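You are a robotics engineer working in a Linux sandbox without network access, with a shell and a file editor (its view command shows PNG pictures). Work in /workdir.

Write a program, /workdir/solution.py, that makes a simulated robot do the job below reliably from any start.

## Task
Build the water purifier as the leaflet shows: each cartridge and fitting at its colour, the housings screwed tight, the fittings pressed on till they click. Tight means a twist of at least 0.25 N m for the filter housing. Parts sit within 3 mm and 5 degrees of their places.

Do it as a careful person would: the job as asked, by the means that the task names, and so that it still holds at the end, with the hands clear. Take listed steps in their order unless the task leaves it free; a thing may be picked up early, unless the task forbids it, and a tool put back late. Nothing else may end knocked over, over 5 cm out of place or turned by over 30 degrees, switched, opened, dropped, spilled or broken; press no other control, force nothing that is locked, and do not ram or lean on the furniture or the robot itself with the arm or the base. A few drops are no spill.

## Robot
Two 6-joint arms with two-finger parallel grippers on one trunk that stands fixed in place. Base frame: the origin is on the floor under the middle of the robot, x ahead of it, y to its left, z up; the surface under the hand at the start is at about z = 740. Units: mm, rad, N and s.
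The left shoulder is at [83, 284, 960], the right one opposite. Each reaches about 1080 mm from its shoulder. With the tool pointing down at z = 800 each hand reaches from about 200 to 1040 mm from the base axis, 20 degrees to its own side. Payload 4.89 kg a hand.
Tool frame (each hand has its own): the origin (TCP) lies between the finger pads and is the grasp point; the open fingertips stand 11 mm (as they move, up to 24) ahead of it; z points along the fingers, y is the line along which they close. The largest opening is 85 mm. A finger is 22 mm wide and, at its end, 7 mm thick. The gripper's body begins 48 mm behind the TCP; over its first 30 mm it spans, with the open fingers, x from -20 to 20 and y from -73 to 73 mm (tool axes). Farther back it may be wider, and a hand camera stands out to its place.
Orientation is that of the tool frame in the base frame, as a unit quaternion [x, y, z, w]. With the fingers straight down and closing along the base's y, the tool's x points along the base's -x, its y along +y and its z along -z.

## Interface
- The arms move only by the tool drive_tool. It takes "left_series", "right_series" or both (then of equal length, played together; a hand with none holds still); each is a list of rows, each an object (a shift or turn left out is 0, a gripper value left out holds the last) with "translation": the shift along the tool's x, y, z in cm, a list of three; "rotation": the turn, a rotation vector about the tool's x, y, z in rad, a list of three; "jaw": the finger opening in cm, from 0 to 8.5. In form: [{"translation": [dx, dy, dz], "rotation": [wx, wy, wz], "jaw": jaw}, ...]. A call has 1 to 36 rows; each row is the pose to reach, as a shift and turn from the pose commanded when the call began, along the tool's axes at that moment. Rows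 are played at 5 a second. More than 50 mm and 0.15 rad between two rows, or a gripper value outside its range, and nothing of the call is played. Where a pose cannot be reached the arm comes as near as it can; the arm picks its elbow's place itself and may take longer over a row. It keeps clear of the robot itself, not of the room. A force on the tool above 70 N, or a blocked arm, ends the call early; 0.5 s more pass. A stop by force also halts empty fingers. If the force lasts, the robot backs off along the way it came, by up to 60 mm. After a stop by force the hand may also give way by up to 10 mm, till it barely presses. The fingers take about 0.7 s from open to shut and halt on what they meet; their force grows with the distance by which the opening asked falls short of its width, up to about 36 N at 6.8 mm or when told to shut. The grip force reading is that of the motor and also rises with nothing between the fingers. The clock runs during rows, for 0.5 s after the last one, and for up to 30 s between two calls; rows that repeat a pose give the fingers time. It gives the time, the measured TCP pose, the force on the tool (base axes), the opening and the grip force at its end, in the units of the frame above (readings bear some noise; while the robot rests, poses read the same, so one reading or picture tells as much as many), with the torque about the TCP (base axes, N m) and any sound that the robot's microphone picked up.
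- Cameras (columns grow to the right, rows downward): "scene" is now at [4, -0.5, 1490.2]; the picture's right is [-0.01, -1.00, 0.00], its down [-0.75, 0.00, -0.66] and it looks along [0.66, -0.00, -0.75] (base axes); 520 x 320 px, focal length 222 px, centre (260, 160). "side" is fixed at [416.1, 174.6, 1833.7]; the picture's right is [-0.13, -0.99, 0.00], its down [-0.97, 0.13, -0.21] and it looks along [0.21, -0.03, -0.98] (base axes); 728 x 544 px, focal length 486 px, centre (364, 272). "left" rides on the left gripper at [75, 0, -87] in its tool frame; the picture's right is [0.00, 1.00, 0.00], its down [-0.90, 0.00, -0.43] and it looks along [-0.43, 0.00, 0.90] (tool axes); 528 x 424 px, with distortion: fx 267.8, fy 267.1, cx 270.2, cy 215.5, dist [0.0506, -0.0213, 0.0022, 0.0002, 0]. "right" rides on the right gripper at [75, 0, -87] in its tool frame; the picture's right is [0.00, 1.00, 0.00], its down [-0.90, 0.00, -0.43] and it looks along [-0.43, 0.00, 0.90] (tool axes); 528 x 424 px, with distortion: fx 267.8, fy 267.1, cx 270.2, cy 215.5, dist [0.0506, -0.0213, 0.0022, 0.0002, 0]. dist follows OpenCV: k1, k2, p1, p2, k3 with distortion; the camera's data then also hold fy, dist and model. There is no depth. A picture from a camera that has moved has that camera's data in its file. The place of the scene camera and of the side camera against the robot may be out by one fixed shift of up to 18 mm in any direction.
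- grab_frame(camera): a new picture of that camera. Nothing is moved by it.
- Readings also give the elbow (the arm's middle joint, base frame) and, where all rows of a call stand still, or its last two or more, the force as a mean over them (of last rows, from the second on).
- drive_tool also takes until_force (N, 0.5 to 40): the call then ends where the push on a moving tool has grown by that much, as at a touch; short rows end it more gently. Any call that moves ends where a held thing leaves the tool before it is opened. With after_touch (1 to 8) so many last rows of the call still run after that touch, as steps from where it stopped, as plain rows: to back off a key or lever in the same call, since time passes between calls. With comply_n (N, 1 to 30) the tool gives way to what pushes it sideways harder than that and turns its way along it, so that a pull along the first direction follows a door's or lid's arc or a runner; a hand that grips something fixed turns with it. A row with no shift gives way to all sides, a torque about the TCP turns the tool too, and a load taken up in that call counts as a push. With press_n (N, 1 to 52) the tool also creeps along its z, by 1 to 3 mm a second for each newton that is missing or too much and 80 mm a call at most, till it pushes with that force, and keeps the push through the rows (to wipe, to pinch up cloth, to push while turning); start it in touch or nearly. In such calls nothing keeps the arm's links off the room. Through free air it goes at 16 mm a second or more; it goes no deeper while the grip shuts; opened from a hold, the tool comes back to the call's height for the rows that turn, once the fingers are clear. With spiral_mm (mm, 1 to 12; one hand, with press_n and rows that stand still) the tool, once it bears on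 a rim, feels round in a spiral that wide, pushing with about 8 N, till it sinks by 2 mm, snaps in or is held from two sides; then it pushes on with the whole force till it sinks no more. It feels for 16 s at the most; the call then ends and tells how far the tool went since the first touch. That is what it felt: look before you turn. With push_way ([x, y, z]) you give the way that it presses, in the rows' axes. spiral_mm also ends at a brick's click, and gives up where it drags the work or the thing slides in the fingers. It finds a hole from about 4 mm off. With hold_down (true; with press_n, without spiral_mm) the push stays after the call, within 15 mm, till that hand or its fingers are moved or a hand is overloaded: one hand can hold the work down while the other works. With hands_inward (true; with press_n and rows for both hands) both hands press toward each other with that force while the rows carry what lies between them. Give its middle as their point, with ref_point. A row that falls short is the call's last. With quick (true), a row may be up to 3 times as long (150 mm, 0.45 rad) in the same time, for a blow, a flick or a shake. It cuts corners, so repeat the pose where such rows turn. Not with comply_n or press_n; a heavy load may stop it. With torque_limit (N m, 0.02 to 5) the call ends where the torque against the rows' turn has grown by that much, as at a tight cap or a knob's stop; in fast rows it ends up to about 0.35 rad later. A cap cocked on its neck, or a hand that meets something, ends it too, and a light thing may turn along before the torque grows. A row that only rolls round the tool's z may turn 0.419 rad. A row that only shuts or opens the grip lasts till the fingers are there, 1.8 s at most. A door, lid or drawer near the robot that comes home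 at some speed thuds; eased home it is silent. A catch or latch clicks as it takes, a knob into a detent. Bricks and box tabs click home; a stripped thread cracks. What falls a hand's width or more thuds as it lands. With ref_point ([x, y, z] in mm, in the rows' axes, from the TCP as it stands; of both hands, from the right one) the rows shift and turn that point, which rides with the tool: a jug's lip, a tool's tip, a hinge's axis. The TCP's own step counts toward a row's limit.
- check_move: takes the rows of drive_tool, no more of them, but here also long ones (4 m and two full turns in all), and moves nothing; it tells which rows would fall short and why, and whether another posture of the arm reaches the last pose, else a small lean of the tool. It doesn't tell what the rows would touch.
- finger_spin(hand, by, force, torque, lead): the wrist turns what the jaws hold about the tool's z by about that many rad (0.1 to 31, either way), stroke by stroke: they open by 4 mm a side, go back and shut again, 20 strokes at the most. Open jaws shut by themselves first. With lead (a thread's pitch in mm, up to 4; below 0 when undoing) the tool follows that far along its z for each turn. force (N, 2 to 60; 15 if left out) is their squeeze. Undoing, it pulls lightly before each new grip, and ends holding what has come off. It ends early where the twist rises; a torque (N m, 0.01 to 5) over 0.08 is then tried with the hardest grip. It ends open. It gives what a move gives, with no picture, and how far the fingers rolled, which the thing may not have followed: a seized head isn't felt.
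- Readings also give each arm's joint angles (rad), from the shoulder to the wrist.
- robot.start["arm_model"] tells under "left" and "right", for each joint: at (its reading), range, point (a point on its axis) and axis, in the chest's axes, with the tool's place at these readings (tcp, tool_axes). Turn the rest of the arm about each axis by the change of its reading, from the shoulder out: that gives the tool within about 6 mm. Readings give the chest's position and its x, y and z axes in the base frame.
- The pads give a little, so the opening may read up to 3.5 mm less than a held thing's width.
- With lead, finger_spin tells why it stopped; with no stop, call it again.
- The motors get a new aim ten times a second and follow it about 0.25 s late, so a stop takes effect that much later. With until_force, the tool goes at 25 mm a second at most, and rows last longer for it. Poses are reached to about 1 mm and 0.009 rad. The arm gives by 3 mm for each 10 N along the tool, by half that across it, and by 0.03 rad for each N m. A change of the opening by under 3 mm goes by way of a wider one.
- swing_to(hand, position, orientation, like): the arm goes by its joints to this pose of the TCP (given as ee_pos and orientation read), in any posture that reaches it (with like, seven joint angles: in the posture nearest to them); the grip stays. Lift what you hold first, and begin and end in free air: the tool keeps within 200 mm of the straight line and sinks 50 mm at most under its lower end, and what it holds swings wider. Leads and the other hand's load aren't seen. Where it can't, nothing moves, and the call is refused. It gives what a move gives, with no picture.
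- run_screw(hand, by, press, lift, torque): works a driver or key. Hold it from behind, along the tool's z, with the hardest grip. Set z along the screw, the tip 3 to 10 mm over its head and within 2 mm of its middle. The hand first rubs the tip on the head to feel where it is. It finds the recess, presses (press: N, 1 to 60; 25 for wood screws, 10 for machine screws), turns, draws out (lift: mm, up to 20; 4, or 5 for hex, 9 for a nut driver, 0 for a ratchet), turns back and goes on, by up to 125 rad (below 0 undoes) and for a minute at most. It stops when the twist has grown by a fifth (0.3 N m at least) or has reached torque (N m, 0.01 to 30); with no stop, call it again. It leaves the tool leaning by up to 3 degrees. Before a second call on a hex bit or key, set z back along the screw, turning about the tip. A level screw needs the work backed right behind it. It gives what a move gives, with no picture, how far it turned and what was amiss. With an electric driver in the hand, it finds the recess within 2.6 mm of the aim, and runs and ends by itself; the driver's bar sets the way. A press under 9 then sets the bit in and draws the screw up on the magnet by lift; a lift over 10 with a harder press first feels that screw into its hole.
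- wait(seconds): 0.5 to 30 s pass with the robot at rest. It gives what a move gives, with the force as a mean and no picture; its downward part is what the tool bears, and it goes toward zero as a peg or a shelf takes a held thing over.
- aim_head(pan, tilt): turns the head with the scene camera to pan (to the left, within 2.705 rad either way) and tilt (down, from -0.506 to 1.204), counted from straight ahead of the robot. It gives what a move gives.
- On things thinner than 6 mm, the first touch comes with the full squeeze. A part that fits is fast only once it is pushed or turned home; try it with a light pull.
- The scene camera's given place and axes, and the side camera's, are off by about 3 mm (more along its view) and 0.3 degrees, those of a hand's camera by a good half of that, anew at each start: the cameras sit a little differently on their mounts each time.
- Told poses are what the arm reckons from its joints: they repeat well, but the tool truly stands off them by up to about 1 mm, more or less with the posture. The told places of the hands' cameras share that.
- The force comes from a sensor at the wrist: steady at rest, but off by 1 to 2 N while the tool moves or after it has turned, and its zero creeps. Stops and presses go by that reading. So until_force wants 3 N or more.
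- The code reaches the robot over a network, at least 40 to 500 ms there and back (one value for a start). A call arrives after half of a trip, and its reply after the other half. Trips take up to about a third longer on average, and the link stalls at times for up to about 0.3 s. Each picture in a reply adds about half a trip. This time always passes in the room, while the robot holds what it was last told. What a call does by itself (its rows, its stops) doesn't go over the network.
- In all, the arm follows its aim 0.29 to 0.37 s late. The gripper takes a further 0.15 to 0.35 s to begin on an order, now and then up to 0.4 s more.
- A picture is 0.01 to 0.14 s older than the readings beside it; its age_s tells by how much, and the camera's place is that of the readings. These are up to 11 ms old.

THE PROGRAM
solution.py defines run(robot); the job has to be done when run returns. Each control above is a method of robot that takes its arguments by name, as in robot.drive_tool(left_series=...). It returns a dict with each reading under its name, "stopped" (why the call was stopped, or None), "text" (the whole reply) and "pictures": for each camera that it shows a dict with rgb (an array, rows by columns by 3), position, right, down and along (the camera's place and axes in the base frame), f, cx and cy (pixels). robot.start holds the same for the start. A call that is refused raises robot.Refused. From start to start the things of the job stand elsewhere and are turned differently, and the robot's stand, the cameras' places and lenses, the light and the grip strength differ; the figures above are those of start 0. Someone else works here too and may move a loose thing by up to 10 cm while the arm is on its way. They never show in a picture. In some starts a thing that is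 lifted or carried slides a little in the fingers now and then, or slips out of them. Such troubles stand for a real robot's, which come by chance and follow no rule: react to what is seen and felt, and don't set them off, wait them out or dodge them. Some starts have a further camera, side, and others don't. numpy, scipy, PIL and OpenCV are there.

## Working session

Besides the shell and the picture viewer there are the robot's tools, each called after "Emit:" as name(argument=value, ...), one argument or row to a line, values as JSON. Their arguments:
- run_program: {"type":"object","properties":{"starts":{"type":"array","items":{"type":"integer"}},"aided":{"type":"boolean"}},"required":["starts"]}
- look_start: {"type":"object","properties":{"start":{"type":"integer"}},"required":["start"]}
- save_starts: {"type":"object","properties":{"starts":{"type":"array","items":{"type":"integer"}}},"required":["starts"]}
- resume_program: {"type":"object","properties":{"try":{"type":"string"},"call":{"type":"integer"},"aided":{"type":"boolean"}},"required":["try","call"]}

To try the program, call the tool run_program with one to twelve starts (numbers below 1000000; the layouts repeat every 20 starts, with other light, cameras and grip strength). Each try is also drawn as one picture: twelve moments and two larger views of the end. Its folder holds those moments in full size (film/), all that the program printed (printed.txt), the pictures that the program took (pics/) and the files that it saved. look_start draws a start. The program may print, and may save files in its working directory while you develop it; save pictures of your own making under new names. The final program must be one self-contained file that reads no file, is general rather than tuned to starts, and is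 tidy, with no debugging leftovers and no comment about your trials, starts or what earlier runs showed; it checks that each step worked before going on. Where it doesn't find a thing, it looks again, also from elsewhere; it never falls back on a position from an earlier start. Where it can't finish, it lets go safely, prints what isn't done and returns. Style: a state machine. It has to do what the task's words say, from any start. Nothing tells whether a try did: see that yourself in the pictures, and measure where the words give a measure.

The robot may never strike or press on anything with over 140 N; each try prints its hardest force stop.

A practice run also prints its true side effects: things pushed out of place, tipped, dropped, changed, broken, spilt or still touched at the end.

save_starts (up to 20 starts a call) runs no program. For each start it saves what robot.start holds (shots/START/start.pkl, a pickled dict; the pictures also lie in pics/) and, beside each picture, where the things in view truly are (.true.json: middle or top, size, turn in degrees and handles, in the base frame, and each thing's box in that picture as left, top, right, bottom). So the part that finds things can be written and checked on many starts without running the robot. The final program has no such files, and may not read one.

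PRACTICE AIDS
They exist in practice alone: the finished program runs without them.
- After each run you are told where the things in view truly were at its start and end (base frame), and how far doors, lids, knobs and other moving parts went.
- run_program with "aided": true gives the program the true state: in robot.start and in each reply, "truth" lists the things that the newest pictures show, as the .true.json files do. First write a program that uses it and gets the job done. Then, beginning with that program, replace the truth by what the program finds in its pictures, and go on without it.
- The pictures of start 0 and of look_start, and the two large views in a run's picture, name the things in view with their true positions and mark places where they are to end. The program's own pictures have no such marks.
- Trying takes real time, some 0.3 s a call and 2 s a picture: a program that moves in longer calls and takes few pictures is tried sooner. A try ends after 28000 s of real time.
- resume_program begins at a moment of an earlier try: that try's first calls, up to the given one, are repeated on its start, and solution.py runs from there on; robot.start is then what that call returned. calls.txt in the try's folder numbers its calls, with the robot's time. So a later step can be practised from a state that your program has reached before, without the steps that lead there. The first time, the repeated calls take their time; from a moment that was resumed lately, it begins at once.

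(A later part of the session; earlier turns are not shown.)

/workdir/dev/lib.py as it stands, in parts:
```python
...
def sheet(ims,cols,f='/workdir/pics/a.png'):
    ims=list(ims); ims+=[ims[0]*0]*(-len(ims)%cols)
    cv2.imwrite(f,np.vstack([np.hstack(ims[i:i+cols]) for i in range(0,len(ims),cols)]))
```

```bash
cd /workdir; cat runs/007*/log.txt | grep -v '^left_\|^right_\|^chest\|^t:' | sed 's/| right : \[[^]]*\]//; s/stopped in row \([0-9]*\) (right hand): the force on the tool changed by as much as was asked/touch/g' | cut -c1-330; cd dev; python3 - <<'E'
from lib import *
d='/workdir/runs/007_start0/'
sheet([cv2.resize(np.clip(cv2.imread(d+n+s+'.png')[::-1,::-1][20:320,108:408]*1.3,0,255).astype(np.uint8),(400,400),interpolation=cv2.INTER_CUBIC) for s in ('_b','_c') for n in 'knob elbow spout gauge'.split()],4)
E
```

```text
[knob down] t=6.6 p=[552.0, -57.2, 775.1] F=[-0.1, 0.3, 1.3] T=[-0.05, -0.02, 0.01] w=42.8 g=0.1 stop=None 
  want [552.   -56.8  775.07]
[shut] t=8.7 p=[552.0, -57.2, 775.3] F=[0.0, 0.1, 1.0] T=[0.0, -0.01, 0.0] w=28.1 g=36.1 stop=None 
    truth [('tap kn', [552.0, -57.0, 754.0], 41.0, 0, [740.0, 767.0])]
[lift] t=10.2 p=[551.6, -56.6, 800.2] F=[0.1, 0.4, -0.1] T=[-0.06, 0.01, -0.02] w=28.1 g=35.8 stop=None 
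    truth [('tap kn', [552.0, -57.0, 778.0], 41.0, 0, [765.0, 792.0])]
[hover] t=14.6 p=[626.1, 13.6, 837.7] F=[0.2, 0.2, 1.0] T=[-0.03, 0.01, 0.03] w=28.1 g=36.2 stop=None 
[fine] t=16.2 p=[626.6, 13.8, 827.2] F=[0.0, 0.6, 1.0] T=[-0.07, -0.02, 0.02] w=28.1 g=35.7 stop=None 
  want [626.28  13.71 807.05]
STOP touch
[insert] t=19.5 p=[626.2, 14.1, 807.9] F=[0.4, -0.2, 0.7] T=[0.04, 0.05, -0.01] w=28.1 g=35.5 stop=touch  | heard: snap | touch
    truth [('tap kn', [626.0, 14.0, 786.0], 41.0, 0, [772.0, 799.0])]
[press12] t=21.5 p=[626.2, 14.0, 807.8] F=[-2.1, 1.7, 10.2] T=[-0.07, 0.07, -0.02] w=28.1 g=36.0 stop=None 
    truth [('tap kn', [626.0, 14.0, 786.0], 41.0, 0, [772.0, 799.0])]
[press20] t=23.5 p=[626.2, 13.9, 807.8] F=[-5.2, -0.3, 21.4] T=[-0.12, 0.16, 0.0] w=28.1 g=36.0 stop=None 
    truth [('tap kn', [626.0, 14.0, 786.0], 41.0, 0, [772.0, 799.0])]
[press30] t=25.5 p=[626.5, 13.8, 806.5] F=[-6.3, -1.9, 27.4] T=[-0.04, 0.11, -0.05] w=28.1 g=35.2 stop=None 
    truth [('tap kn', [626.0, 14.0, 786.0], 41.0, 0, [772.0, 799.0])]
[press40] t=27.5 p=[627.8, 14.1, 797.1] F=[-3.1, -5.4, 31.5] T=[-0.06, 0.08, -0.03] w=27.6 g=35.7 stop=None 
    truth [('tap kn', [626.0, 14.0, 786.0], 41.0, 0, [772.0, 799.0])]
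[open] t=29.3 p=[628.6, 13.8, 796.0] F=[-0.4, -0.6, -0.4] T=[0.07, -0.05, -0.01] w=42.8 g=0.1 stop=None 
    truth [('tap kn', [626.0, 14.0, 786.0], 41.0, 0, [772.0, 799.0])]
[elbow down] t=39.8 p=[568.5, -205.4, 781.1] F=[0.0, 0.6, 1.5] T=[-0.1, 0.01, 0.01] w=48.4 g=0.0 stop=None 
  want [ 568.45 -205.98  780.67]
[shut] t=42.0 p=[568.6, -205.5, 780.9] F=[-0.6, -0.1, 1.5] T=[-0.02, -0.09, 0.02] w=32.4 g=36.0 stop=None 
    truth [('inlet ', [569.0, -206.0, 761.0], -131.0, 0, [744.0, 777.0])]
[lift] t=43.6 p=[568.1, -206.4, 805.2] F=[0.1, 0.8, 0.2] T=[-0.14, 0.02, 0.0] w=32.4 g=35.9 stop=None 
    truth [('inlet ', [568.0, -206.0, 785.0], -131.0, 0, [768.0, 802.0])]
[hover] t=49.4 p=[641.5, 152.8, 839.5] F=[-0.6, -0.2, 0.0] T=[0.0, -0.09, 0.0] w=32.4 g=35.6 stop=None 
[fine] t=51.0 p=[640.3, 152.9, 828.5] F=[-0.1, 0.1, -0.7] T=[-0.03, 0.0, 0.0] w=32.4 g=36.2 stop=None 
  want [640.89 152.89 808.65]
STOP touch
[insert] t=54.3 p=[640.7, 152.3, 809.2] F=[0.3, -1.8, -1.3] T=[-0.1, 0.0, -0.01] w=32.4 g=36.2 stop=touch  | heard: snap | touch
    truth [('inlet ', [641.0, 152.0, 789.0], -96.0, 0, [772.0, 805.0])]
[press12] t=56.3 p=[640.7, 152.3, 809.2] F=[-3.4, -6.0, 11.7] T=[-0.21, 0.06, 0.04] w=32.4 g=36.1 stop=None 
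    truth [('inlet ', [641.0, 152.0, 789.0], -96.0, 0, [772.0, 805.0])]
[press20] t=58.2 p=[640.7, 152.4, 809.1] F=[-5.0, -7.1, 19.5] T=[-0.31, 0.13, 0.07] w=32.4 g=35.7 stop=None 
    truth [('inlet ', [641.0, 152.0, 789.0], -96.0, 0, [772.0, 805.0])]
[press30] t=60.2 p=[640.8, 152.4, 809.0] F=[-7.8, -9.6, 30.8] T=[-0.41, 0.07, 0.13] w=32.4 g=36.2 stop=None 
    truth [('inlet ', [641.0, 152.0, 789.0], -96.0, 0, [772.0, 805.0])]
[press40] t=62.2 p=[641.0, 152.3, 808.5] F=[-9.6, -10.5, 39.0] T=[-0.57, 0.17, -0.02] w=32.4 g=35.3 stop=None 
    truth [('inlet ', [641.0, 152.0, 789.0], -96.0, 0, [772.0, 805.0])]
[open] t=64.5 p=[640.9, 152.2, 808.5] F=[0.4, 0.6, 0.5] T=[-0.09, 0.03, -0.01] w=48.0 g=0.1 stop=None 
    truth [('inlet ', [641.0, 152.0, 789.0], -96.0, 0, [772.0, 805.0])]
[spout down] t=75.2 p=[695.6, -290.8, 844.2] F=[0.3, -0.3, 0.6] T=[0.03, 0.04, 0.0] w=23.6 g=0.1 stop=None 
  want [ 695.9  -290.3   844.57]
[shut] t=76.8 p=[695.6, -290.7, 844.1] F=[0.4, 0.1, 0.4] T=[0.13, -0.01, 0.01] w=7.9 g=35.3 stop=None 
    truth []
[lift] t=78.4 p=[695.6, -290.1, 869.4] F=[0.6, -0.1, -0.5] T=[0.02, 0.1, -0.02] w=7.9 g=35.5 stop=None 
    truth []
[hover] t=83.6 p=[616.0, -50.3, 902.9] F=[0.2, 0.2, 0.3] T=[-0.02, 0.0, -0.01] w=7.9 g=36.4 stop=None 
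[fine] t=85.2 p=[615.9, -50.1, 892.5] F=[0.2, -0.1, -0.1] T=[0.01, 0.01, 0.0] w=7.9 g=35.8 stop=None 
  want [615.58 -49.98 872.56]
STOP touch
[insert] t=87.3 p=[616.0, -50.0, 883.7] F=[-0.2, -0.2, 1.1] T=[0.01, -0.04, 0.0] w=7.9 g=35.7 stop=touch  | touch
    truth []
[press12] t=89.3 p=[615.6, -49.6, 883.7] F=[-1.4, -0.3, 10.8] T=[-0.13, 0.17, -0.02] w=7.9 g=35.7 stop=None 
    truth []
[press20] t=91.3 p=[615.8, -49.9, 883.6] F=[-2.8, -0.7, 19.2] T=[0.04, 0.32, -0.01] w=7.9 g=35.6 stop=None 
    truth []
[press30] t=93.3 p=[616.3, -49.8, 883.4] F=[-3.2, -1.4, 28.8] T=[-0.05, 0.29, -0.01] w=7.9 g=36.2 stop=None 
    truth []
[press40] t=95.3 p=[617.8, -49.5, 860.3] F=[4.8, 2.4, 10.5] T=[-0.02, -0.07, -0.01] w=7.9 g=35.9 stop=None  | heard: snap
    truth []
[open] t=97.5 p=[617.8, -49.5, 860.3] F=[0.1, 0.1, -0.3] T=[-0.03, 0.03, -0.01] w=23.6 g=0.0 stop=None 
    truth []
[gauge down] t=108.0 p=[939.6, -232.2, 776.7] F=[0.3, -0.3, -0.2] T=[0.05, 0.05, -0.01] w=50.4 g=0.0 stop=None 
  want [ 940.   -232.    776.48]
[shut] t=109.8 p=[939.6, -232.1, 776.8] F=[0.0, -0.1, -0.5] T=[0.01, 0.02, 0.0] w=0.0 g=28.3 stop=None 
    truth [('pressu', [970.0, -182.0, 754.0], 31.0, 0, [740.0, 769.0])]
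[lift] t=111.3 p=[940.5, -231.8, 801.2] F=[-0.3, -0.1, -0.7] T=[0.02, -0.03, -0.03] w=0.0 g=28.0 stop=None 
    truth [('pressu', [970.0, -182.0, 754.0], 31.0, 0, [740.0, 769.0])]
[hover] t=117.3 p=[632.5, 82.3, 838.2] F=[-0.1, 0.2, 0.2] T=[-0.02, -0.02, -0.01] w=0.0 g=27.8 stop=None 
[fine] t=118.7 p=[634.6, 82.3, 828.4] F=[-0.3, -0.2, 0.4] T=[0.03, -0.02, 0.0] w=0.0 g=28.0 stop=None 
  want [633.43  81.83 808.46]
[insert] t=121.9 p=[633.6, 81.8, 808.6] F=[1.4, -0.1, 5.1] T=[-0.12, 0.02, 0.01] w=0.0 g=25.8 stop=None 
    truth [('pressu', [970.0, -182.0, 754.0], 31.0, 0, [740.0, 769.0])]
[press12] t=123.9 p=[633.6, 81.8, 808.6] F=[0.0, -1.2, 11.8] T=[-0.15, 0.09, 0.01] w=0.0 g=25.8 stop=None 
    truth [('pressu', [970.0, -182.0, 754.0], 31.0, 0, [740.0, 769.0])]
[press20] t=125.9 p=[633.6, 81.8, 808.6] F=[-2.0, -2.9, 19.8] T=[-0.16, 0.16, 0.01] w=0.0 g=26.0 stop=None 
    truth [('pressu', [970.0, -182.0, 754.0], 31.0, 0, [740.0, 769.0])]
[press30] t=127.8 p=[633.6, 81.8, 808.5] F=[-4.6, -4.7, 29.9] T=[-0.25, 0.22, -0.01] w=0.0 g=25.8 stop=None 
    truth [('pressu', [970.0, -182.0, 754.0], 31.0, 0, [740.0, 769.0])]
[press40] t=129.8 p=[633.6, 81.8, 808.5] F=[-7.4, -6.8, 39.9] T=[-0.25, 0.26, -0.01] w=0.0 g=25.4 stop=None 
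    truth [('pressu', [970.0, -182.0, 754.0], 31.0, 0, [740.0, 769.0])]
[open] t=132.5 p=[633.9, 81.9, 808.8] F=[0.4, 0.2, -0.3] T=[-0.03, 0.05, -0.02] w=49.9 g=0.1 stop=None 
    truth [('pressu', [970.0, -182.0, 754.0], 31.0, 0, [740.0, 769.0])]
```

View /workdir/pics/a.png

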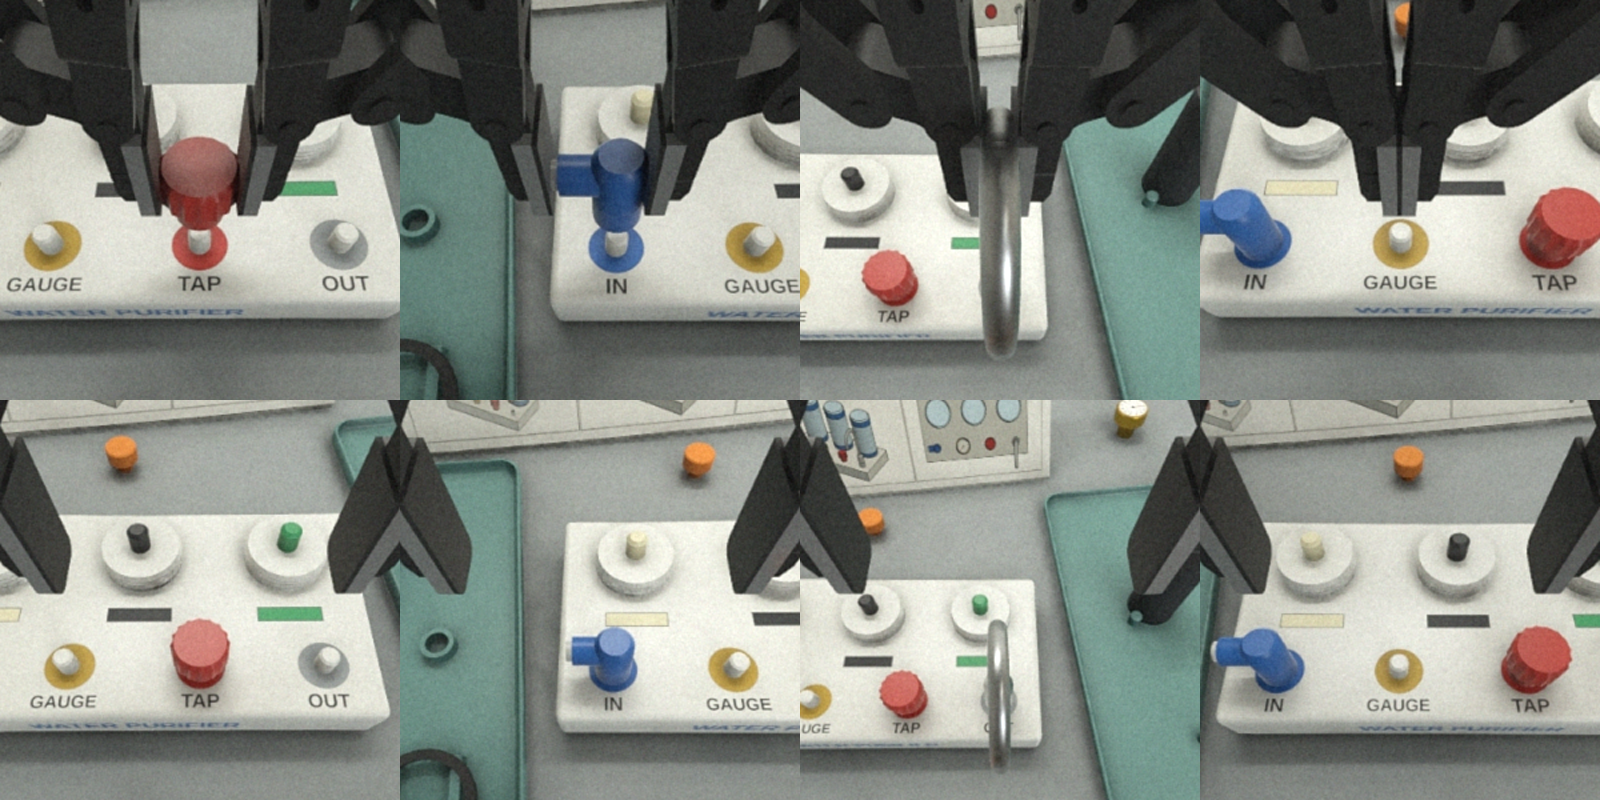

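```bash
cd /workdir && ls -la . src dev runs && cat src/00_head.py src/10_shapes.py src/15_parts.py src/20_grip.py
```

```text
.:
total 60
drwxr-xr-x  8 agent agent  4096 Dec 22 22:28 .
drwxr-xr-x 22 root  root   4096 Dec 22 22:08 ..
drwxr-xr-x  2 agent agent  4096 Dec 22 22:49 dev
drwxr-xr-x  2 agent agent  4096 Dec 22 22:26 pics
drwxr-xr-x  8 agent agent  4096 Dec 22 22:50 runs
drwxr-xr-x 22 agent agent  4096 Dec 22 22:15 shots
-rw-r--r--  1 agent agent 27028 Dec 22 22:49 solution.py
drwxr-xr-x  2 agent agent  4096 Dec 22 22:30 src
drwxr-xr-x  3 agent agent  4096 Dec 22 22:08 start0

dev:
total 84
drwxr-xr-x 2 agent agent 4096 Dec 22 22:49 .
drwxr-xr-x 8 agent agent 4096 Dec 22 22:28 ..
-rw-r--r-- 1 agent agent  781 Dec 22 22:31 cal0.pkl
-rw-r--r-- 1 agent agent  440 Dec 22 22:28 cal0_left.pkl
-rw-r--r-- 1 agent agent  440 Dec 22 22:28 cal0_right.pkl
-rw-r--r-- 1 agent agent 2592 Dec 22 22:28 fitbase.py
-rw-r--r-- 1 agent agent 1696 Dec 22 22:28 fitbase2.py
-rw-r--r-- 1 agent agent 1414 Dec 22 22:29 fitfinger.py
-rw-r--r-- 1 agent agent 3955 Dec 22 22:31 fitparts.py
-rw-r--r-- 1 agent agent  626 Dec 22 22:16 geo.py
-rw-r--r-- 1 agent agent 1860 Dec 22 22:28 lib.py
-rw-r--r-- 1 agent agent 1100 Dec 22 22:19 top.py
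-rw-r--r-- 1 agent agent  716 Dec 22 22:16 truth.py
-rw-r--r-- 1 agent agent 1264 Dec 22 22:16 x1.py
-rw-r--r-- 1 agent agent 1881 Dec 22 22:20 x2.py
-rw-r--r-- 1 agent agent 2741 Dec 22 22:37 x3.py
-rw-r--r-- 1 agent agent 1159 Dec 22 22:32 x3a.py
-rw-r--r-- 1 agent agent  668 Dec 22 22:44 x3b.py
-rw-r--r-- 1 agent agent 1690 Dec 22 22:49 x3c.py
-rw-r--r-- 1 agent agent 2758 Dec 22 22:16 xlib.py
-rw-r--r-- 1 agent agent 2759 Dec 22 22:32 xlib2.py

runs:
total 32
drwxr-xr-x 8 agent agent 4096 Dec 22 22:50 .
drwxr-xr-x 8 agent agent 4096 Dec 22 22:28 ..
drwxr-xr-x 4 agent agent 4096 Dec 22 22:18 002_start0
drwxr-xr-x 4 agent agent 4096 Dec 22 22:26 003_start0
drwxr-xr-x 4 agent agent 4096 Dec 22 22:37 004_start0
drwxr-xr-x 4 agent agent 4096 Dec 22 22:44 005_start0
drwxr-xr-x 3 agent agent 4096 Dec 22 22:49 006_start0
drwxr-xr-x 4 agent agent 4096 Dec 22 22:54 007_start0

src:
total 36
drwxr-xr-x 2 agent agent 4096 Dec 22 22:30 .
drwxr-xr-x 8 agent agent 4096 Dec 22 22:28 ..
-rw-r--r-- 1 agent agent 2021 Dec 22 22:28 00_head.py
-rw-r--r-- 1 agent agent 6841 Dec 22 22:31 10_shapes.py
-rw-r--r-- 1 agent agent 1080 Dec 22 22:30 15_parts.py
-rw-r--r-- 1 agent agent 1990 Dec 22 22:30 20_grip.py
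-rw-r--r-- 1 agent agent 7906 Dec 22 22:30 30_view.py
"""Builds the water purifier: rings, cartridges, bungs, housings, then the four fittings.

Every part is found in the hand cameras by its colour and measured by fitting its outline.
Grasps are chosen against a model of the arm and of all that stands on the table.  A state
machine (class Job) takes one part after another through find, grasp, carry, mount and verify.
Units are mm, rad, N and s; a pose is a 4 x 4 matrix in the base frame.
"""
import itertools
from dataclasses import dataclass, field

import cv2
import numpy as np
from scipy.spatial.transform import Rotation

# ------------------------------------------------------------------ geometry

X, Y, Z = np.eye(3)
deg = np.radians


def unit(v):
    v = np.asarray(v, float)
    return v / np.maximum(np.linalg.norm(v, axis=-1, keepdims=True), 1e-9)


def shift(*v):
    pose = np.eye(4)
    pose[:3, 3] = np.hstack(v)
    return pose


def turn(rotvec):
    pose = np.eye(4)
    pose[:3, :3] = cv2.Rodrigues(np.asarray(rotvec, float))[0]
    return pose


def inverse(pose):
    out = np.eye(4)
    out[:3, :3] = pose[:3, :3].T
    out[:3, 3] = -pose[:3, 3] @ pose[:3, :3]
    return out


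def apply(pose, points):
    return np.asarray(points, float) @ pose[:3, :3].T + pose[:3, 3]


def placed(pose, position):
    out = pose.copy()
    out[:3, 3] = position
    return out


def rotvec_of(pose):
    return Rotation.from_matrix(pose[:3, :3]).as_rotvec()


def wrap(angle):
    return (angle + np.pi) % (2 * np.pi) - np.pi


def heading(v):
    return np.arctan2(v[1], v[0])


def angle_between(a, b):
    return np.arccos(np.clip(unit(a) @ unit(b), -1, 1))


def circle(count):
    a = np.arange(count) * 2 * np.pi / count
    return np.stack([np.cos(a), np.sin(a), 0 * a], 1)


def spaced(a, b, step):
    """Evenly spread points between a and b, the ends left out."""
    a, b = np.asarray(a, float), np.asarray(b, float)
    count = max(1, int(np.linalg.norm(b - a) / step))
    return a + np.multiply.outer((np.arange(count) + 0.5) / count, b - a)


# ------------------------------------------------------------------ shapes
# A shape gives its distance from points, the convex pieces that it covers in a picture, and the
# edges that an eye sees.  An edge row holds a point, its tangent, the way out of the shape and a
# tint: the mix of red, green and blue that is larger inside than outside (all zero: any change).

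ANY = (0, 0, 0)
LIGHT = (0.33, 0.34, 0.33)
DARK = (-0.2, -0.6, -0.2)
ORANGE = (1, 0, -1)
RED = (1, -1, 0)
GREEN = (-0.4, 1.6, -1.2)
BLUE = (-0.3, -1.2, 1.5)
YELLOW = (0.9, 0.5, -1.4)


def edge_rows(points, tangents, outward, tint):
    return np.hstack(np.broadcast_arrays(points, tangents, outward, np.asarray(tint, float)))


def outside_distance(excess):
    return np.linalg.norm(np.maximum(excess, 0), axis=-1) + np.minimum(excess.max(-1), 0)


class Turned:
    """A solid of revolution; its profile of (radius, height) runs up the outside."""

    def __init__(self, profile, tint, frame=np.eye(4), hollow=False):
        self.profile, self.tint, self.frame = np.array(profile, float), tint, frame
        self.radius = self.profile[:, 0].max()
        self.bore = self.profile[:, 0].min() if hollow else -self.radius
        self.low, self.high = self.profile[:, 1].min(), self.profile[:, 1].max()
        first, last = (profile[-1], profile[0]) if hollow else ((0, self.low), (0, self.high))
        runs = unit(np.diff([first, *profile, last], axis=0))
        self.normals = np.stack([runs[:, 1], -runs[:, 0]], 1)
        self.pieces = [apply(frame, np.vstack([r * circle(20) + z * Z for r, z in profile]))]

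    def distance(self, points):
        p = apply(inverse(self.frame), points)
        across = abs(np.hypot(p[..., 0], p[..., 1]) - (self.radius + self.bore) / 2)
        along = abs(p[..., 2] - (self.low + self.high) / 2)
        return outside_distance(np.stack([across - (self.radius - self.bore) / 2,
                                          along - (self.high - self.low) / 2], -1))

    def edges(self, eye):
        eye = apply(inverse(self.frame), eye)
        rows = []
        for i, (r, z) in enumerate(self.profile):
            out = circle(int(np.clip(4 * r, 24, 72)))
            points = r * out + z * Z
            below, above = (n[0] * out + n[1] * Z for n in self.normals[i:i + 2])
            rim = (below * (eye - points)).sum(1) * (above * (eye - points)).sum(1) < 0
            rows.append(edge_rows(points, np.cross(Z, out), below + above, self.tint)[rim])
        for (r, z0), (r1, z1) in zip(self.profile, self.profile[1:]):
            if r == r1 and z1 - z0 > 4 and np.hypot(*eye[:2]) > r:
                for side in (-1, 1):
                    a = heading(eye) + side * np.arccos(r / np.hypot(*eye[:2]))
                    out = np.array([np.cos(a), np.sin(a), 0])
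                    line = spaced(r * out + z0 * Z, r * out + z1 * Z, max(2, (z1 - z0) / 20))
                    rows.append(edge_rows(line, Z, out, self.tint))
        return moved_edges(self.frame, np.vstack(rows))


class Tube:
    """A bent pipe along a line of closely spaced points."""
    tint = ANY

    def __init__(self, line, radius):
        self.line, self.radius = line, radius
        self.tangents = unit(np.gradient(line, axis=0))
        ball = radius * unit([p for p in itertools.product((-1, 0, 1), repeat=3) if any(p)])
        self.pieces = [np.vstack([a + ball, b + ball]) for a, b in zip(line[::3], line[3::3])]

    def distance(self, points):
        squares = (points ** 2).sum(-1)[..., None] - 2 * points @ self.line.T + (self.line ** 2).sum(1)
        return np.sqrt(np.maximum(squares.min(-1), 0)) - self.radius

    def edges(self, eye):
        out = unit(np.cross(self.tangents, eye - self.line))
        return np.vstack([edge_rows(self.line + s * self.radius * out, self.tangents, s * out, ANY)
                          for s in (-1, 1)])


class Block:
    tint = None

    def __init__(self, low, high, frame=np.eye(4)):
        self.frame = frame @ shift(np.add(low, high) / 2)
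        self.half = np.subtract(high, low) / 2
        self.pieces = [apply(frame, list(itertools.product(*zip(low, high))))]

    def distance(self, points):
        return outside_distance(abs(apply(inverse(self.frame), points)) - self.half)


class Mark:
    """Edges that are drawn on a surface, seen from the side that the surface faces."""

    def __init__(self, rows, facing):
        self.rows, self.facing = rows, facing

    def edges(self, eye):
        return self.rows[(unit(eye - self.rows[:, :3]) * self.facing).sum(1) > 0.1]


def disc_mark(centre, radius, tint, facing=Z):
    out = circle(int(np.clip(4 * radius, 24, 60)))
    return Mark(edge_rows(centre + radius * out, np.cross(Z, out), out, tint), facing)


def band_mark(radius, height, outward, tint):
    out = circle(72)
    return Mark(edge_rows(radius * out + height * Z, np.cross(Z, out), outward, tint), out)


def oblong_mark(frame, half_x, half_y, tint, step):
    rows = []
    for out, along, reach, length in ((X, Y, half_x, half_y), (Y, X, half_y, half_x)):
        for s in (-1, 1):
            end = (length - step / 2) * along
            rows.append(edge_rows(s * reach * out + spaced(-end, end, step), along, s * out, tint))
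    return Mark(moved_edges(frame, np.vstack(rows)), frame[:3, 2])


def moved_edges(pose, rows):
    rot = pose[:3, :3].T
    return np.hstack([apply(pose, rows[:, :3]), rows[:, 3:6] @ rot, rows[:, 6:9] @ rot, rows[:, 9:]])


class Body:
    """A rigid thing made of solids and marks; its origin is in the middle of its foot."""

    def __init__(self, solids, marks=()):
        self.solids, self.marks = list(solids), list(marks)
        self.tinted = [solid for solid in solids if solid.tint is not None]
        self.pieces = [piece for solid in solids for piece in solid.pieces]
        self.points = np.vstack(self.pieces)
        self.middle = (self.points.min(0) + self.points.max(0)) / 2
        self.extent = np.linalg.norm(self.points - self.middle, axis=1).max()
        self.height = self.points[:, 2].max()

    def distance(self, points):
        return np.min([solid.distance(points) for solid in self.solids], axis=0)

    def edges(self, eye):
        """The edges that the body itself neither hides nor backs with the same colour."""
        groups = [shape.edges(eye) for shape in self.tinted + self.marks]
        rows = np.vstack(groups)
        outline = np.arange(len(rows)) < sum(map(len, groups[:len(self.tinted)]))
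        steps = np.geomspace(1.5, 1.5 * self.extent, 14)[:, None, None] * unit(eye - rows[:, :3])
        seen = self.distance(rows[:, :3] + steps).min(0) > -1.1
        for solid in self.tinted:
            backed = solid.distance(rows[:, :3] - steps).min(0) < -1.6
            seen &= ~(outline & backed & (rows[:, 9:] == solid.tint).all(1))
        return rows[seen]


# ------------------------------------------------------------------ the kit

DECK = 32.0
BOSS_TOP = DECK + 12
BOSS_X = (-84.5, 0.0, 84.5)
BOSS_Y = 30.2
PEG_X = (-98.7, -34.25, 34.25, 98.7)
PEG_Y = -40.2


def base_body():
    on_white = (-0.7, 0, -0.3)
    solids = [Block((-127, -67, 0), (127, 67, DECK - 1))]
    for x, tint in zip(BOSS_X, ((0, 0.3, -1), DARK, on_white)):
        at = shift(x, BOSS_Y, 0)
        solids.append(Turned([(23, DECK), (23, BOSS_TOP)], None, at))
        solids.append(Turned([(5.7, BOSS_TOP), (5.7, DECK + 26), (4.7, DECK + 27)], tint, at))
    solids += [Turned([(5, DECK), (5, DECK + 14)], None, shift(x, PEG_Y, 0)) for x in PEG_X]
    tints = ((-0.8, -0.3, 0.3), (0, -0.2, -0.8), (0, -0.5, -0.5), DARK)
    marks = [disc_mark(np.array([x, PEG_Y, DECK]), 13, tint) for x, tint in zip(PEG_X, tints)]
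    marks += [oblong_mark(shift(x, -9, DECK), 18, 4.3, tint, 2) for x, tint in zip(BOSS_X[1:], (DARK, on_white))]
    marks.append(oblong_mark(shift(0, 0, DECK - 1.1), 127.7, 67.7, LIGHT, 8))
    return Body(solids, marks)


BASE = base_body()


# ------------------------------------------------------------------ the gripper and the arm

CAMERA_MOUNT = np.array([[0, -0.9026, -0.4304, 75], [1, 0, 0, 0], [0, -0.4304, 0.9026, -87.3], [0, 0, 0, 1]])
FINGERS_DOWN = turn(np.pi * Y)
WIDEST = 85.0


def tip_ahead(opening):
    """How far the fingertips stand ahead of the TCP; they move on an arc."""
    return np.sqrt(57.5 ** 2 - (opening / 2 - 5.7) ** 2) - 33


def finger_pieces(opening):
    """The fingers, their links and the palm as convex pieces in the tool frame."""
    gap, tip = opening / 2, tip_ahead(opening)
    knee = (62 + 0.11 * opening, -57 - 0.26 * opening)
    outlines = [
        (11, [(gap, tip), (gap + 7, tip), (gap + 13, tip - 12), (gap + 14, tip - 40), (gap, tip - 40)]),
        (14, [(gap + 1, tip - 38), (gap + 15, tip - 38), (gap + 30, tip - 47), (knee[0] + 3, knee[1]),
              (knee[0] - 10, knee[1] - 6), (gap + 1, tip - 48)]),
        (20, [(gap + 2, tip - 41), (gap + 13, tip - 41), (gap + 14, tip - 48), (22, -92), (7, -88)]),
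        (14, [(0, -50), (16, -50), (28, -60), (0, -60)]),
        (30, [(0, -67), (30, -67), (38, -95), (0, -95)])]
    return [np.array([(x, side * y, z) for x in (-half, half) for y, z in outline], float)
            for half, outline in outlines for side in (-1, 1)]


def pads_body():
    """The outlines of the wide open fingertips as the hand's own camera sees them."""
    gap, tip = 42.6, tip_ahead(85.2)
    lines = (((11, gap + 1.5, tip - 3.7), (11, gap + 6, tip - 3.7), Z),
             ((-6, gap, tip - 0.5), (8, gap, tip - 0.5), -Y),
             ((-10.7, gap, tip - 7), (-10.7, gap, tip - 33), -Y),
             ((11, gap + 6.6, tip - 1.5), (11, gap + 6.6, tip - 7), Y))
    rows = [edge_rows(spaced(a, b, 0.7) * side, unit(np.subtract(b, a)) * side, out * side, DARK)
            for a, b, out in lines for side in ((1, -1, 1), (1, 1, 1))]
    return Body([Block((-1, -1, -1), (1, 1, 1))], [Mark(np.vstack(rows), unit(X - Z))])


PADS = pads_body()
```

```bash
cd /workdir && cat src/30_view.py dev/lib.py dev/truth.py
```

```text
# ------------------------------------------------------------------ pictures and fitting

class View:
    """A picture with its camera.  Colours are scaled so that the table is about (1, 1, 1)."""

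    def __init__(self, picture, pose, white, tool=None, opening=None):
        self.pose, self.tool = pose, tool
        self.focal = np.array([picture["f"], picture.get("fy", picture["f"])], float)
        self.centre = np.array([picture["cx"], picture["cy"]], float)
        self.dist = np.array(picture.get("dist", np.zeros(5)), float)
        self.rgb = cv2.GaussianBlur((picture["rgb"] / white).astype(np.float32), (0, 0), 0.7)
        self.free = np.zeros(self.rgb.shape[:2], np.uint8)
        self.free[3:-3, 3:-3] = 1
        if tool is not None:
            hidden = self.cover([apply(tool, piece) for piece in finger_pieces(opening)])
            self.free[cv2.dilate(hidden, np.ones((7, 7), np.uint8)) > 0] = 0

    @property
    def eye(self):
        return self.pose[:3, 3]

    def project(self, points):
        q = apply(inverse(self.pose), points)
        depth = np.maximum(q[..., 2], 1)
        x, y = q[..., 0] / depth, q[..., 1] / depth
        k1, k2, p1, p2, k3 = self.dist
        r = np.minimum(x * x + y * y, 2.2)
        s = 1 + r * (k1 + r * (k2 + r * k3)) + 2 * np.clip(p1 * y + p2 * x, -0.02, 0.02)
        return np.stack([x * s + p2 * r, y * s + p1 * r], -1) * self.focal + self.centre

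    def at_height(self, pixel, z):
        """The point at height z that a pixel shows."""
        seen = ((np.asarray(pixel, float) - self.centre) / self.focal).reshape(1, 1, 2)
        ray = self.pose[:3, :3] @ np.append(cv2.undistortPoints(seen, np.eye(3), self.dist)[0, 0], 1)
        return self.eye + ray * (z - self.eye[2]) / min(ray[2], -0.02)

    def sample(self, image, pixels):
        flat = pixels.reshape(-1, 2).astype(np.float32)
        grid = np.resize(flat, (len(flat) // 1024 + 1, 1024, 2))
        values = cv2.remap(image, grid, None, cv2.INTER_LINEAR)
        return values.reshape(-1, *image.shape[2:])[:len(flat)].reshape(pixels.shape[:-1] + image.shape[2:])

    def shows(self, points):
        return self.sample(self.free, self.project(points)) > 0

    def cover(self, pieces):
        mask = np.zeros(self.rgb.shape[:2], np.uint8)
        for piece in pieces:
            corners = np.round(np.clip(self.project(piece), -3000, 3000) * 8).astype(np.int32)
            cv2.fillConvexPoly(mask, cv2.convexHull(corners), 1, shift=3)
        return mask

    def normals(self, rows):
        """The pixels of edge rows and their outward normals in the picture."""
        pixels = self.project(rows[:, :3])
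        along = self.project(rows[:, :3] + 0.2 * rows[:, 3:6]) - pixels
        normals = unit(np.stack([along[:, 1], -along[:, 0]], 1))
        out = self.project(rows[:, :3] + 0.2 * rows[:, 6:9]) - pixels
        return pixels, normals * np.where((normals * out).sum(1) < 0, -1, 1)[:, None]


@dataclass
class Match:
    """A body's edge points beside the edges that a view shows for them."""
    view: View
    points: np.ndarray
    normals: np.ndarray
    found: np.ndarray
    weights: np.ndarray

    def errors(self, pose):
        return ((self.view.project(apply(pose, self.points)) - self.found) * self.normals).sum(1)


def contrast(step, tints):
    """How well colour steps from inside to outside suit their tints."""
    grey = step.mean(-1, keepdims=True)
    untinted = np.sqrt(grey[..., 0] ** 2 + 2 * ((step - grey) ** 2).sum(-1))
    return np.where(tints.any(-1), (step * tints).sum(-1), untinted)


def hidden_by(things, points, eye):
    sight = points + np.arange(2, 170, 6)[:, None, None] * unit(eye - points)
    hidden = np.zeros(len(points), bool)
    for thing in things:
        hidden |= thing.distance(sight, 2).min(0) < 1
    return hidden


def match_edges(view, body, pose, reach, others=(), masked=True):
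    rows = body.edges(apply(inverse(pose), view.eye))
    if masked:
        points = apply(pose, rows[:, :3])
        rows = rows[view.shows(points) & ~hidden_by(others, points, view.eye)]
    pixels, normals = view.normals(moved_edges(pose, rows))
    offsets = np.arange(-reach - 1.5, reach + 1.6, 0.5)
    line = pixels[:, None] + offsets[:, None] * normals[:, None]
    aside = normals[:, None, ::-1] * (1, -1)
    colours = view.sample(view.rgb, np.array([line - aside, line, line + aside])).mean(0)
    response = contrast(colours[:, :-4] - colours[:, 4:], rows[:, None, 9:])
    offsets, middle = offsets[3:-3], response[:, 1:-1]
    peaks = np.where((middle >= response[:, :-2]) & (middle >= response[:, 2:]), middle, 0)
    best = (peaks / (1 + (offsets / reach) ** 2)).argmax(1)
    index = np.arange(len(rows))
    before, top, after = (response[index, best + k] for k in range(3))
    where = offsets[best] + np.clip(0.25 * (after - before) / np.maximum(2 * top - before - after, 1e-6), -0.5, 0.5)
    weights = np.clip((peaks[index, best] - 0.025) / 0.06, 0, 1)
    return Match(view, rows[:, :3], normals, pixels + where[:, None] * normals, weights)


def robust_step(errors_of, weights, spread, stiffness, strayed):
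    """One Gauss-Newton solution that discounts outliers and is held near zero by a stiffness."""
    count = len(stiffness)
    errors = errors_of(np.zeros(count))
    slopes = np.stack([(errors_of(1e-3 * e) - errors) / 1e-3 for e in np.eye(count)], 1)
    step = np.zeros(count)
    for _ in range(6):
        weighted = slopes.T * weights / (1 + ((errors + slopes @ step) / spread) ** 2)
        step = -np.linalg.solve(weighted @ slopes + np.diag(stiffness), weighted @ errors + stiffness * strayed)
    return step


def freedom(shifts=(), turns=()):
    """The ways in which a fit may move a body: a step of 1 is 1 mm or 1 degree."""
    return np.array([[*v, 0, 0, 0] for v in shifts] + [[0, 0, 0, *deg(v)] for v in turns])


def fit(body, pose, views, ways, reaches=(6, 4, 2.5, 2), others=()):
    """Moves a body onto its edges in the views; gives the pose and the share of edges found there."""
    pivot = apply(pose, body.middle)
    total = np.zeros(len(ways))

    def pose_at(amounts):
        move = amounts @ ways
        return shift(pivot + move[:3]) @ turn(move[3:]) @ shift(-pivot) @ pose

    for reach in reaches:
        matches = [match_edges(view, body, pose_at(total), reach, others) for view in views]
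        weights = np.concatenate([m.weights for m in matches])
        if len(weights) < 12:
            return pose, 0.0

        def errors_of(step):
            return np.concatenate([m.errors(pose_at(total + step)) for m in matches])

        total = total + robust_step(errors_of, weights, reach / 4, np.full(len(ways), 0.02), total)
    return pose_at(total), float(np.mean(weights * np.exp(-0.5 * errors_of(0) ** 2)))


def calibrate(views, base):
    """Finds how a camera sits on its hand from views of the base and of the fingertips."""
    def arrange(amounts):
        mount = shift(amounts[:3]) @ CAMERA_MOUNT @ turn(deg(amounts[3:6]))
        for view in views:
            view.pose = view.tool @ mount
        return mount, shift(amounts[6:9]) @ base @ turn(deg(amounts[9]) * Z)

    total = np.zeros(10)
    stiffness = np.array([0.3] * 3 + [30] * 3 + [0.001] * 4)
    for reach in (9, 6, 4, 2, 2):
        pose = arrange(total)[1]
        on_base = [match_edges(view, BASE, pose, reach) for view in views]
        on_pads = [match_edges(view, PADS, view.tool, reach, masked=False) for view in views]
        weights = np.concatenate([m.weights for m in on_base + on_pads])

        def errors_of(step):
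            pose = arrange(total + step)[1]
            return np.concatenate([m.errors(pose) for m in on_base] + [m.errors(m.view.tool) for m in on_pads])

        total = total + robust_step(errors_of, weights, reach / 4, stiffness, total)
    return *arrange(total), float(np.mean(weights * np.exp(-0.5 * errors_of(0) ** 2)))

import glob,pickle,sys,os,time
_src=''.join(open(f).read() for f in sorted(glob.glob('/workdir/src/[0-9]*.py')))
open('/tmp/_sol.py','w').write(_src)
exec(compile(_src,'/tmp/_sol.py','exec'))
np.set_printoptions(precision=2,suppress=True,linewidth=170)
def toolpose(l,h):
    T=np.eye(4); T[:3,:3]=Rotation.from_quat(l[h+'_orientation']).as_matrix(); T[:3,3]=l[h+'_ee_pos']; return T
def loadv(f,h,mount=CAMERA_MOUNT,white=None):
    p=pickle.load(open(f,'rb')); T=toolpose(p['last'],h)
    if white is None: white=np.array([104,108,104.]) if h=='left' else np.array([116,118,116.])
    return View(p,T@mount,white,T,p['last'][h+'_width'])
def show(v,items=(),box=None,size=None,zoom=3,mask=False,label=None):
    """items: (body,pose)"""
    im=np.clip(v.rgb[:,:,::-1]*135,0,255).astype(np.uint8)
    if mask: im[v.free==0,2]=140
    if box is None and items and size:
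        uv=np.vstack([v.project(apply(p,b.points)) for b,p in items]); c=(uv.min(0)+uv.max(0))/2; s=(uv.max(0)-uv.min(0)).max()/2*1.15+6
        box=(c[0]-s,c[1]-s,c[0]+s,c[1]+s)
    if box is None: box=(0,0,im.shape[1],im.shape[0])
    if size: zoom=size/(box[2]-box[0])
    W,H=(size,size) if size else (int((box[2]-box[0])*zoom),int((box[3]-box[1])*zoom))
    M=np.array([[-zoom,0,box[2]*zoom],[0,-zoom,box[3]*zoom]],float)
    im=cv2.warpAffine(im,M,(W,H),flags=cv2.INTER_CUBIC)
    for b,p in items:
        rows=b.edges(apply(inverse(p),v.eye))
        for u in v.project(apply(p,rows[:,:3])):
            q=np.clip(M@[*u,1],-5000,5000); cv2.circle(im,(int(q[0]*8),int(q[1]*8)),8,(0,255,255),-1,cv2.LINE_AA,3)
    if label: cv2.putText(im,label,(3,14),0,.5,(255,0,255),1,cv2.LINE_AA)
    return im
def sheet(ims,cols,f='/workdir/pics/a.png'):
    ims=list(ims); ims+=[ims[0]*0]*(-len(ims)%cols)
    cv2.imwrite(f,np.vstack([np.hstack(ims[i:i+cols]) for i in range(0,len(ims),cols)]))
import json,glob,pickle
def things(s):
    out=[]
    for f in glob.glob(f'/workdir/shots/{s}/pics/*.true.json'):
        for t in json.load(open(f))['things']:
            if not any(o['name']==t['name'] and o['centre']==t['centre'] for o in out): out.append(t)
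    return sorted(out,key=lambda t:t['name'])
if __name__=='__main__':
  for s in range(20):
    d=pickle.load(open(f'/workdir/shots/{s}/start.pkl','rb'))
    print('==',s,list(d['pictures']),d['left_ee_pos'],d['right_ee_pos'],d['chest position'],d['head pan, tilt'])
    print('; '.join(f"{t['name'].split()[0][:4]}{t['name'].split()[1][:4]} {[int(x) for x in t['centre']]} {int(t['yaw'])}"+(f" T{t['tilt']}" if t['tilt'] else '') for t in things(s)))
```

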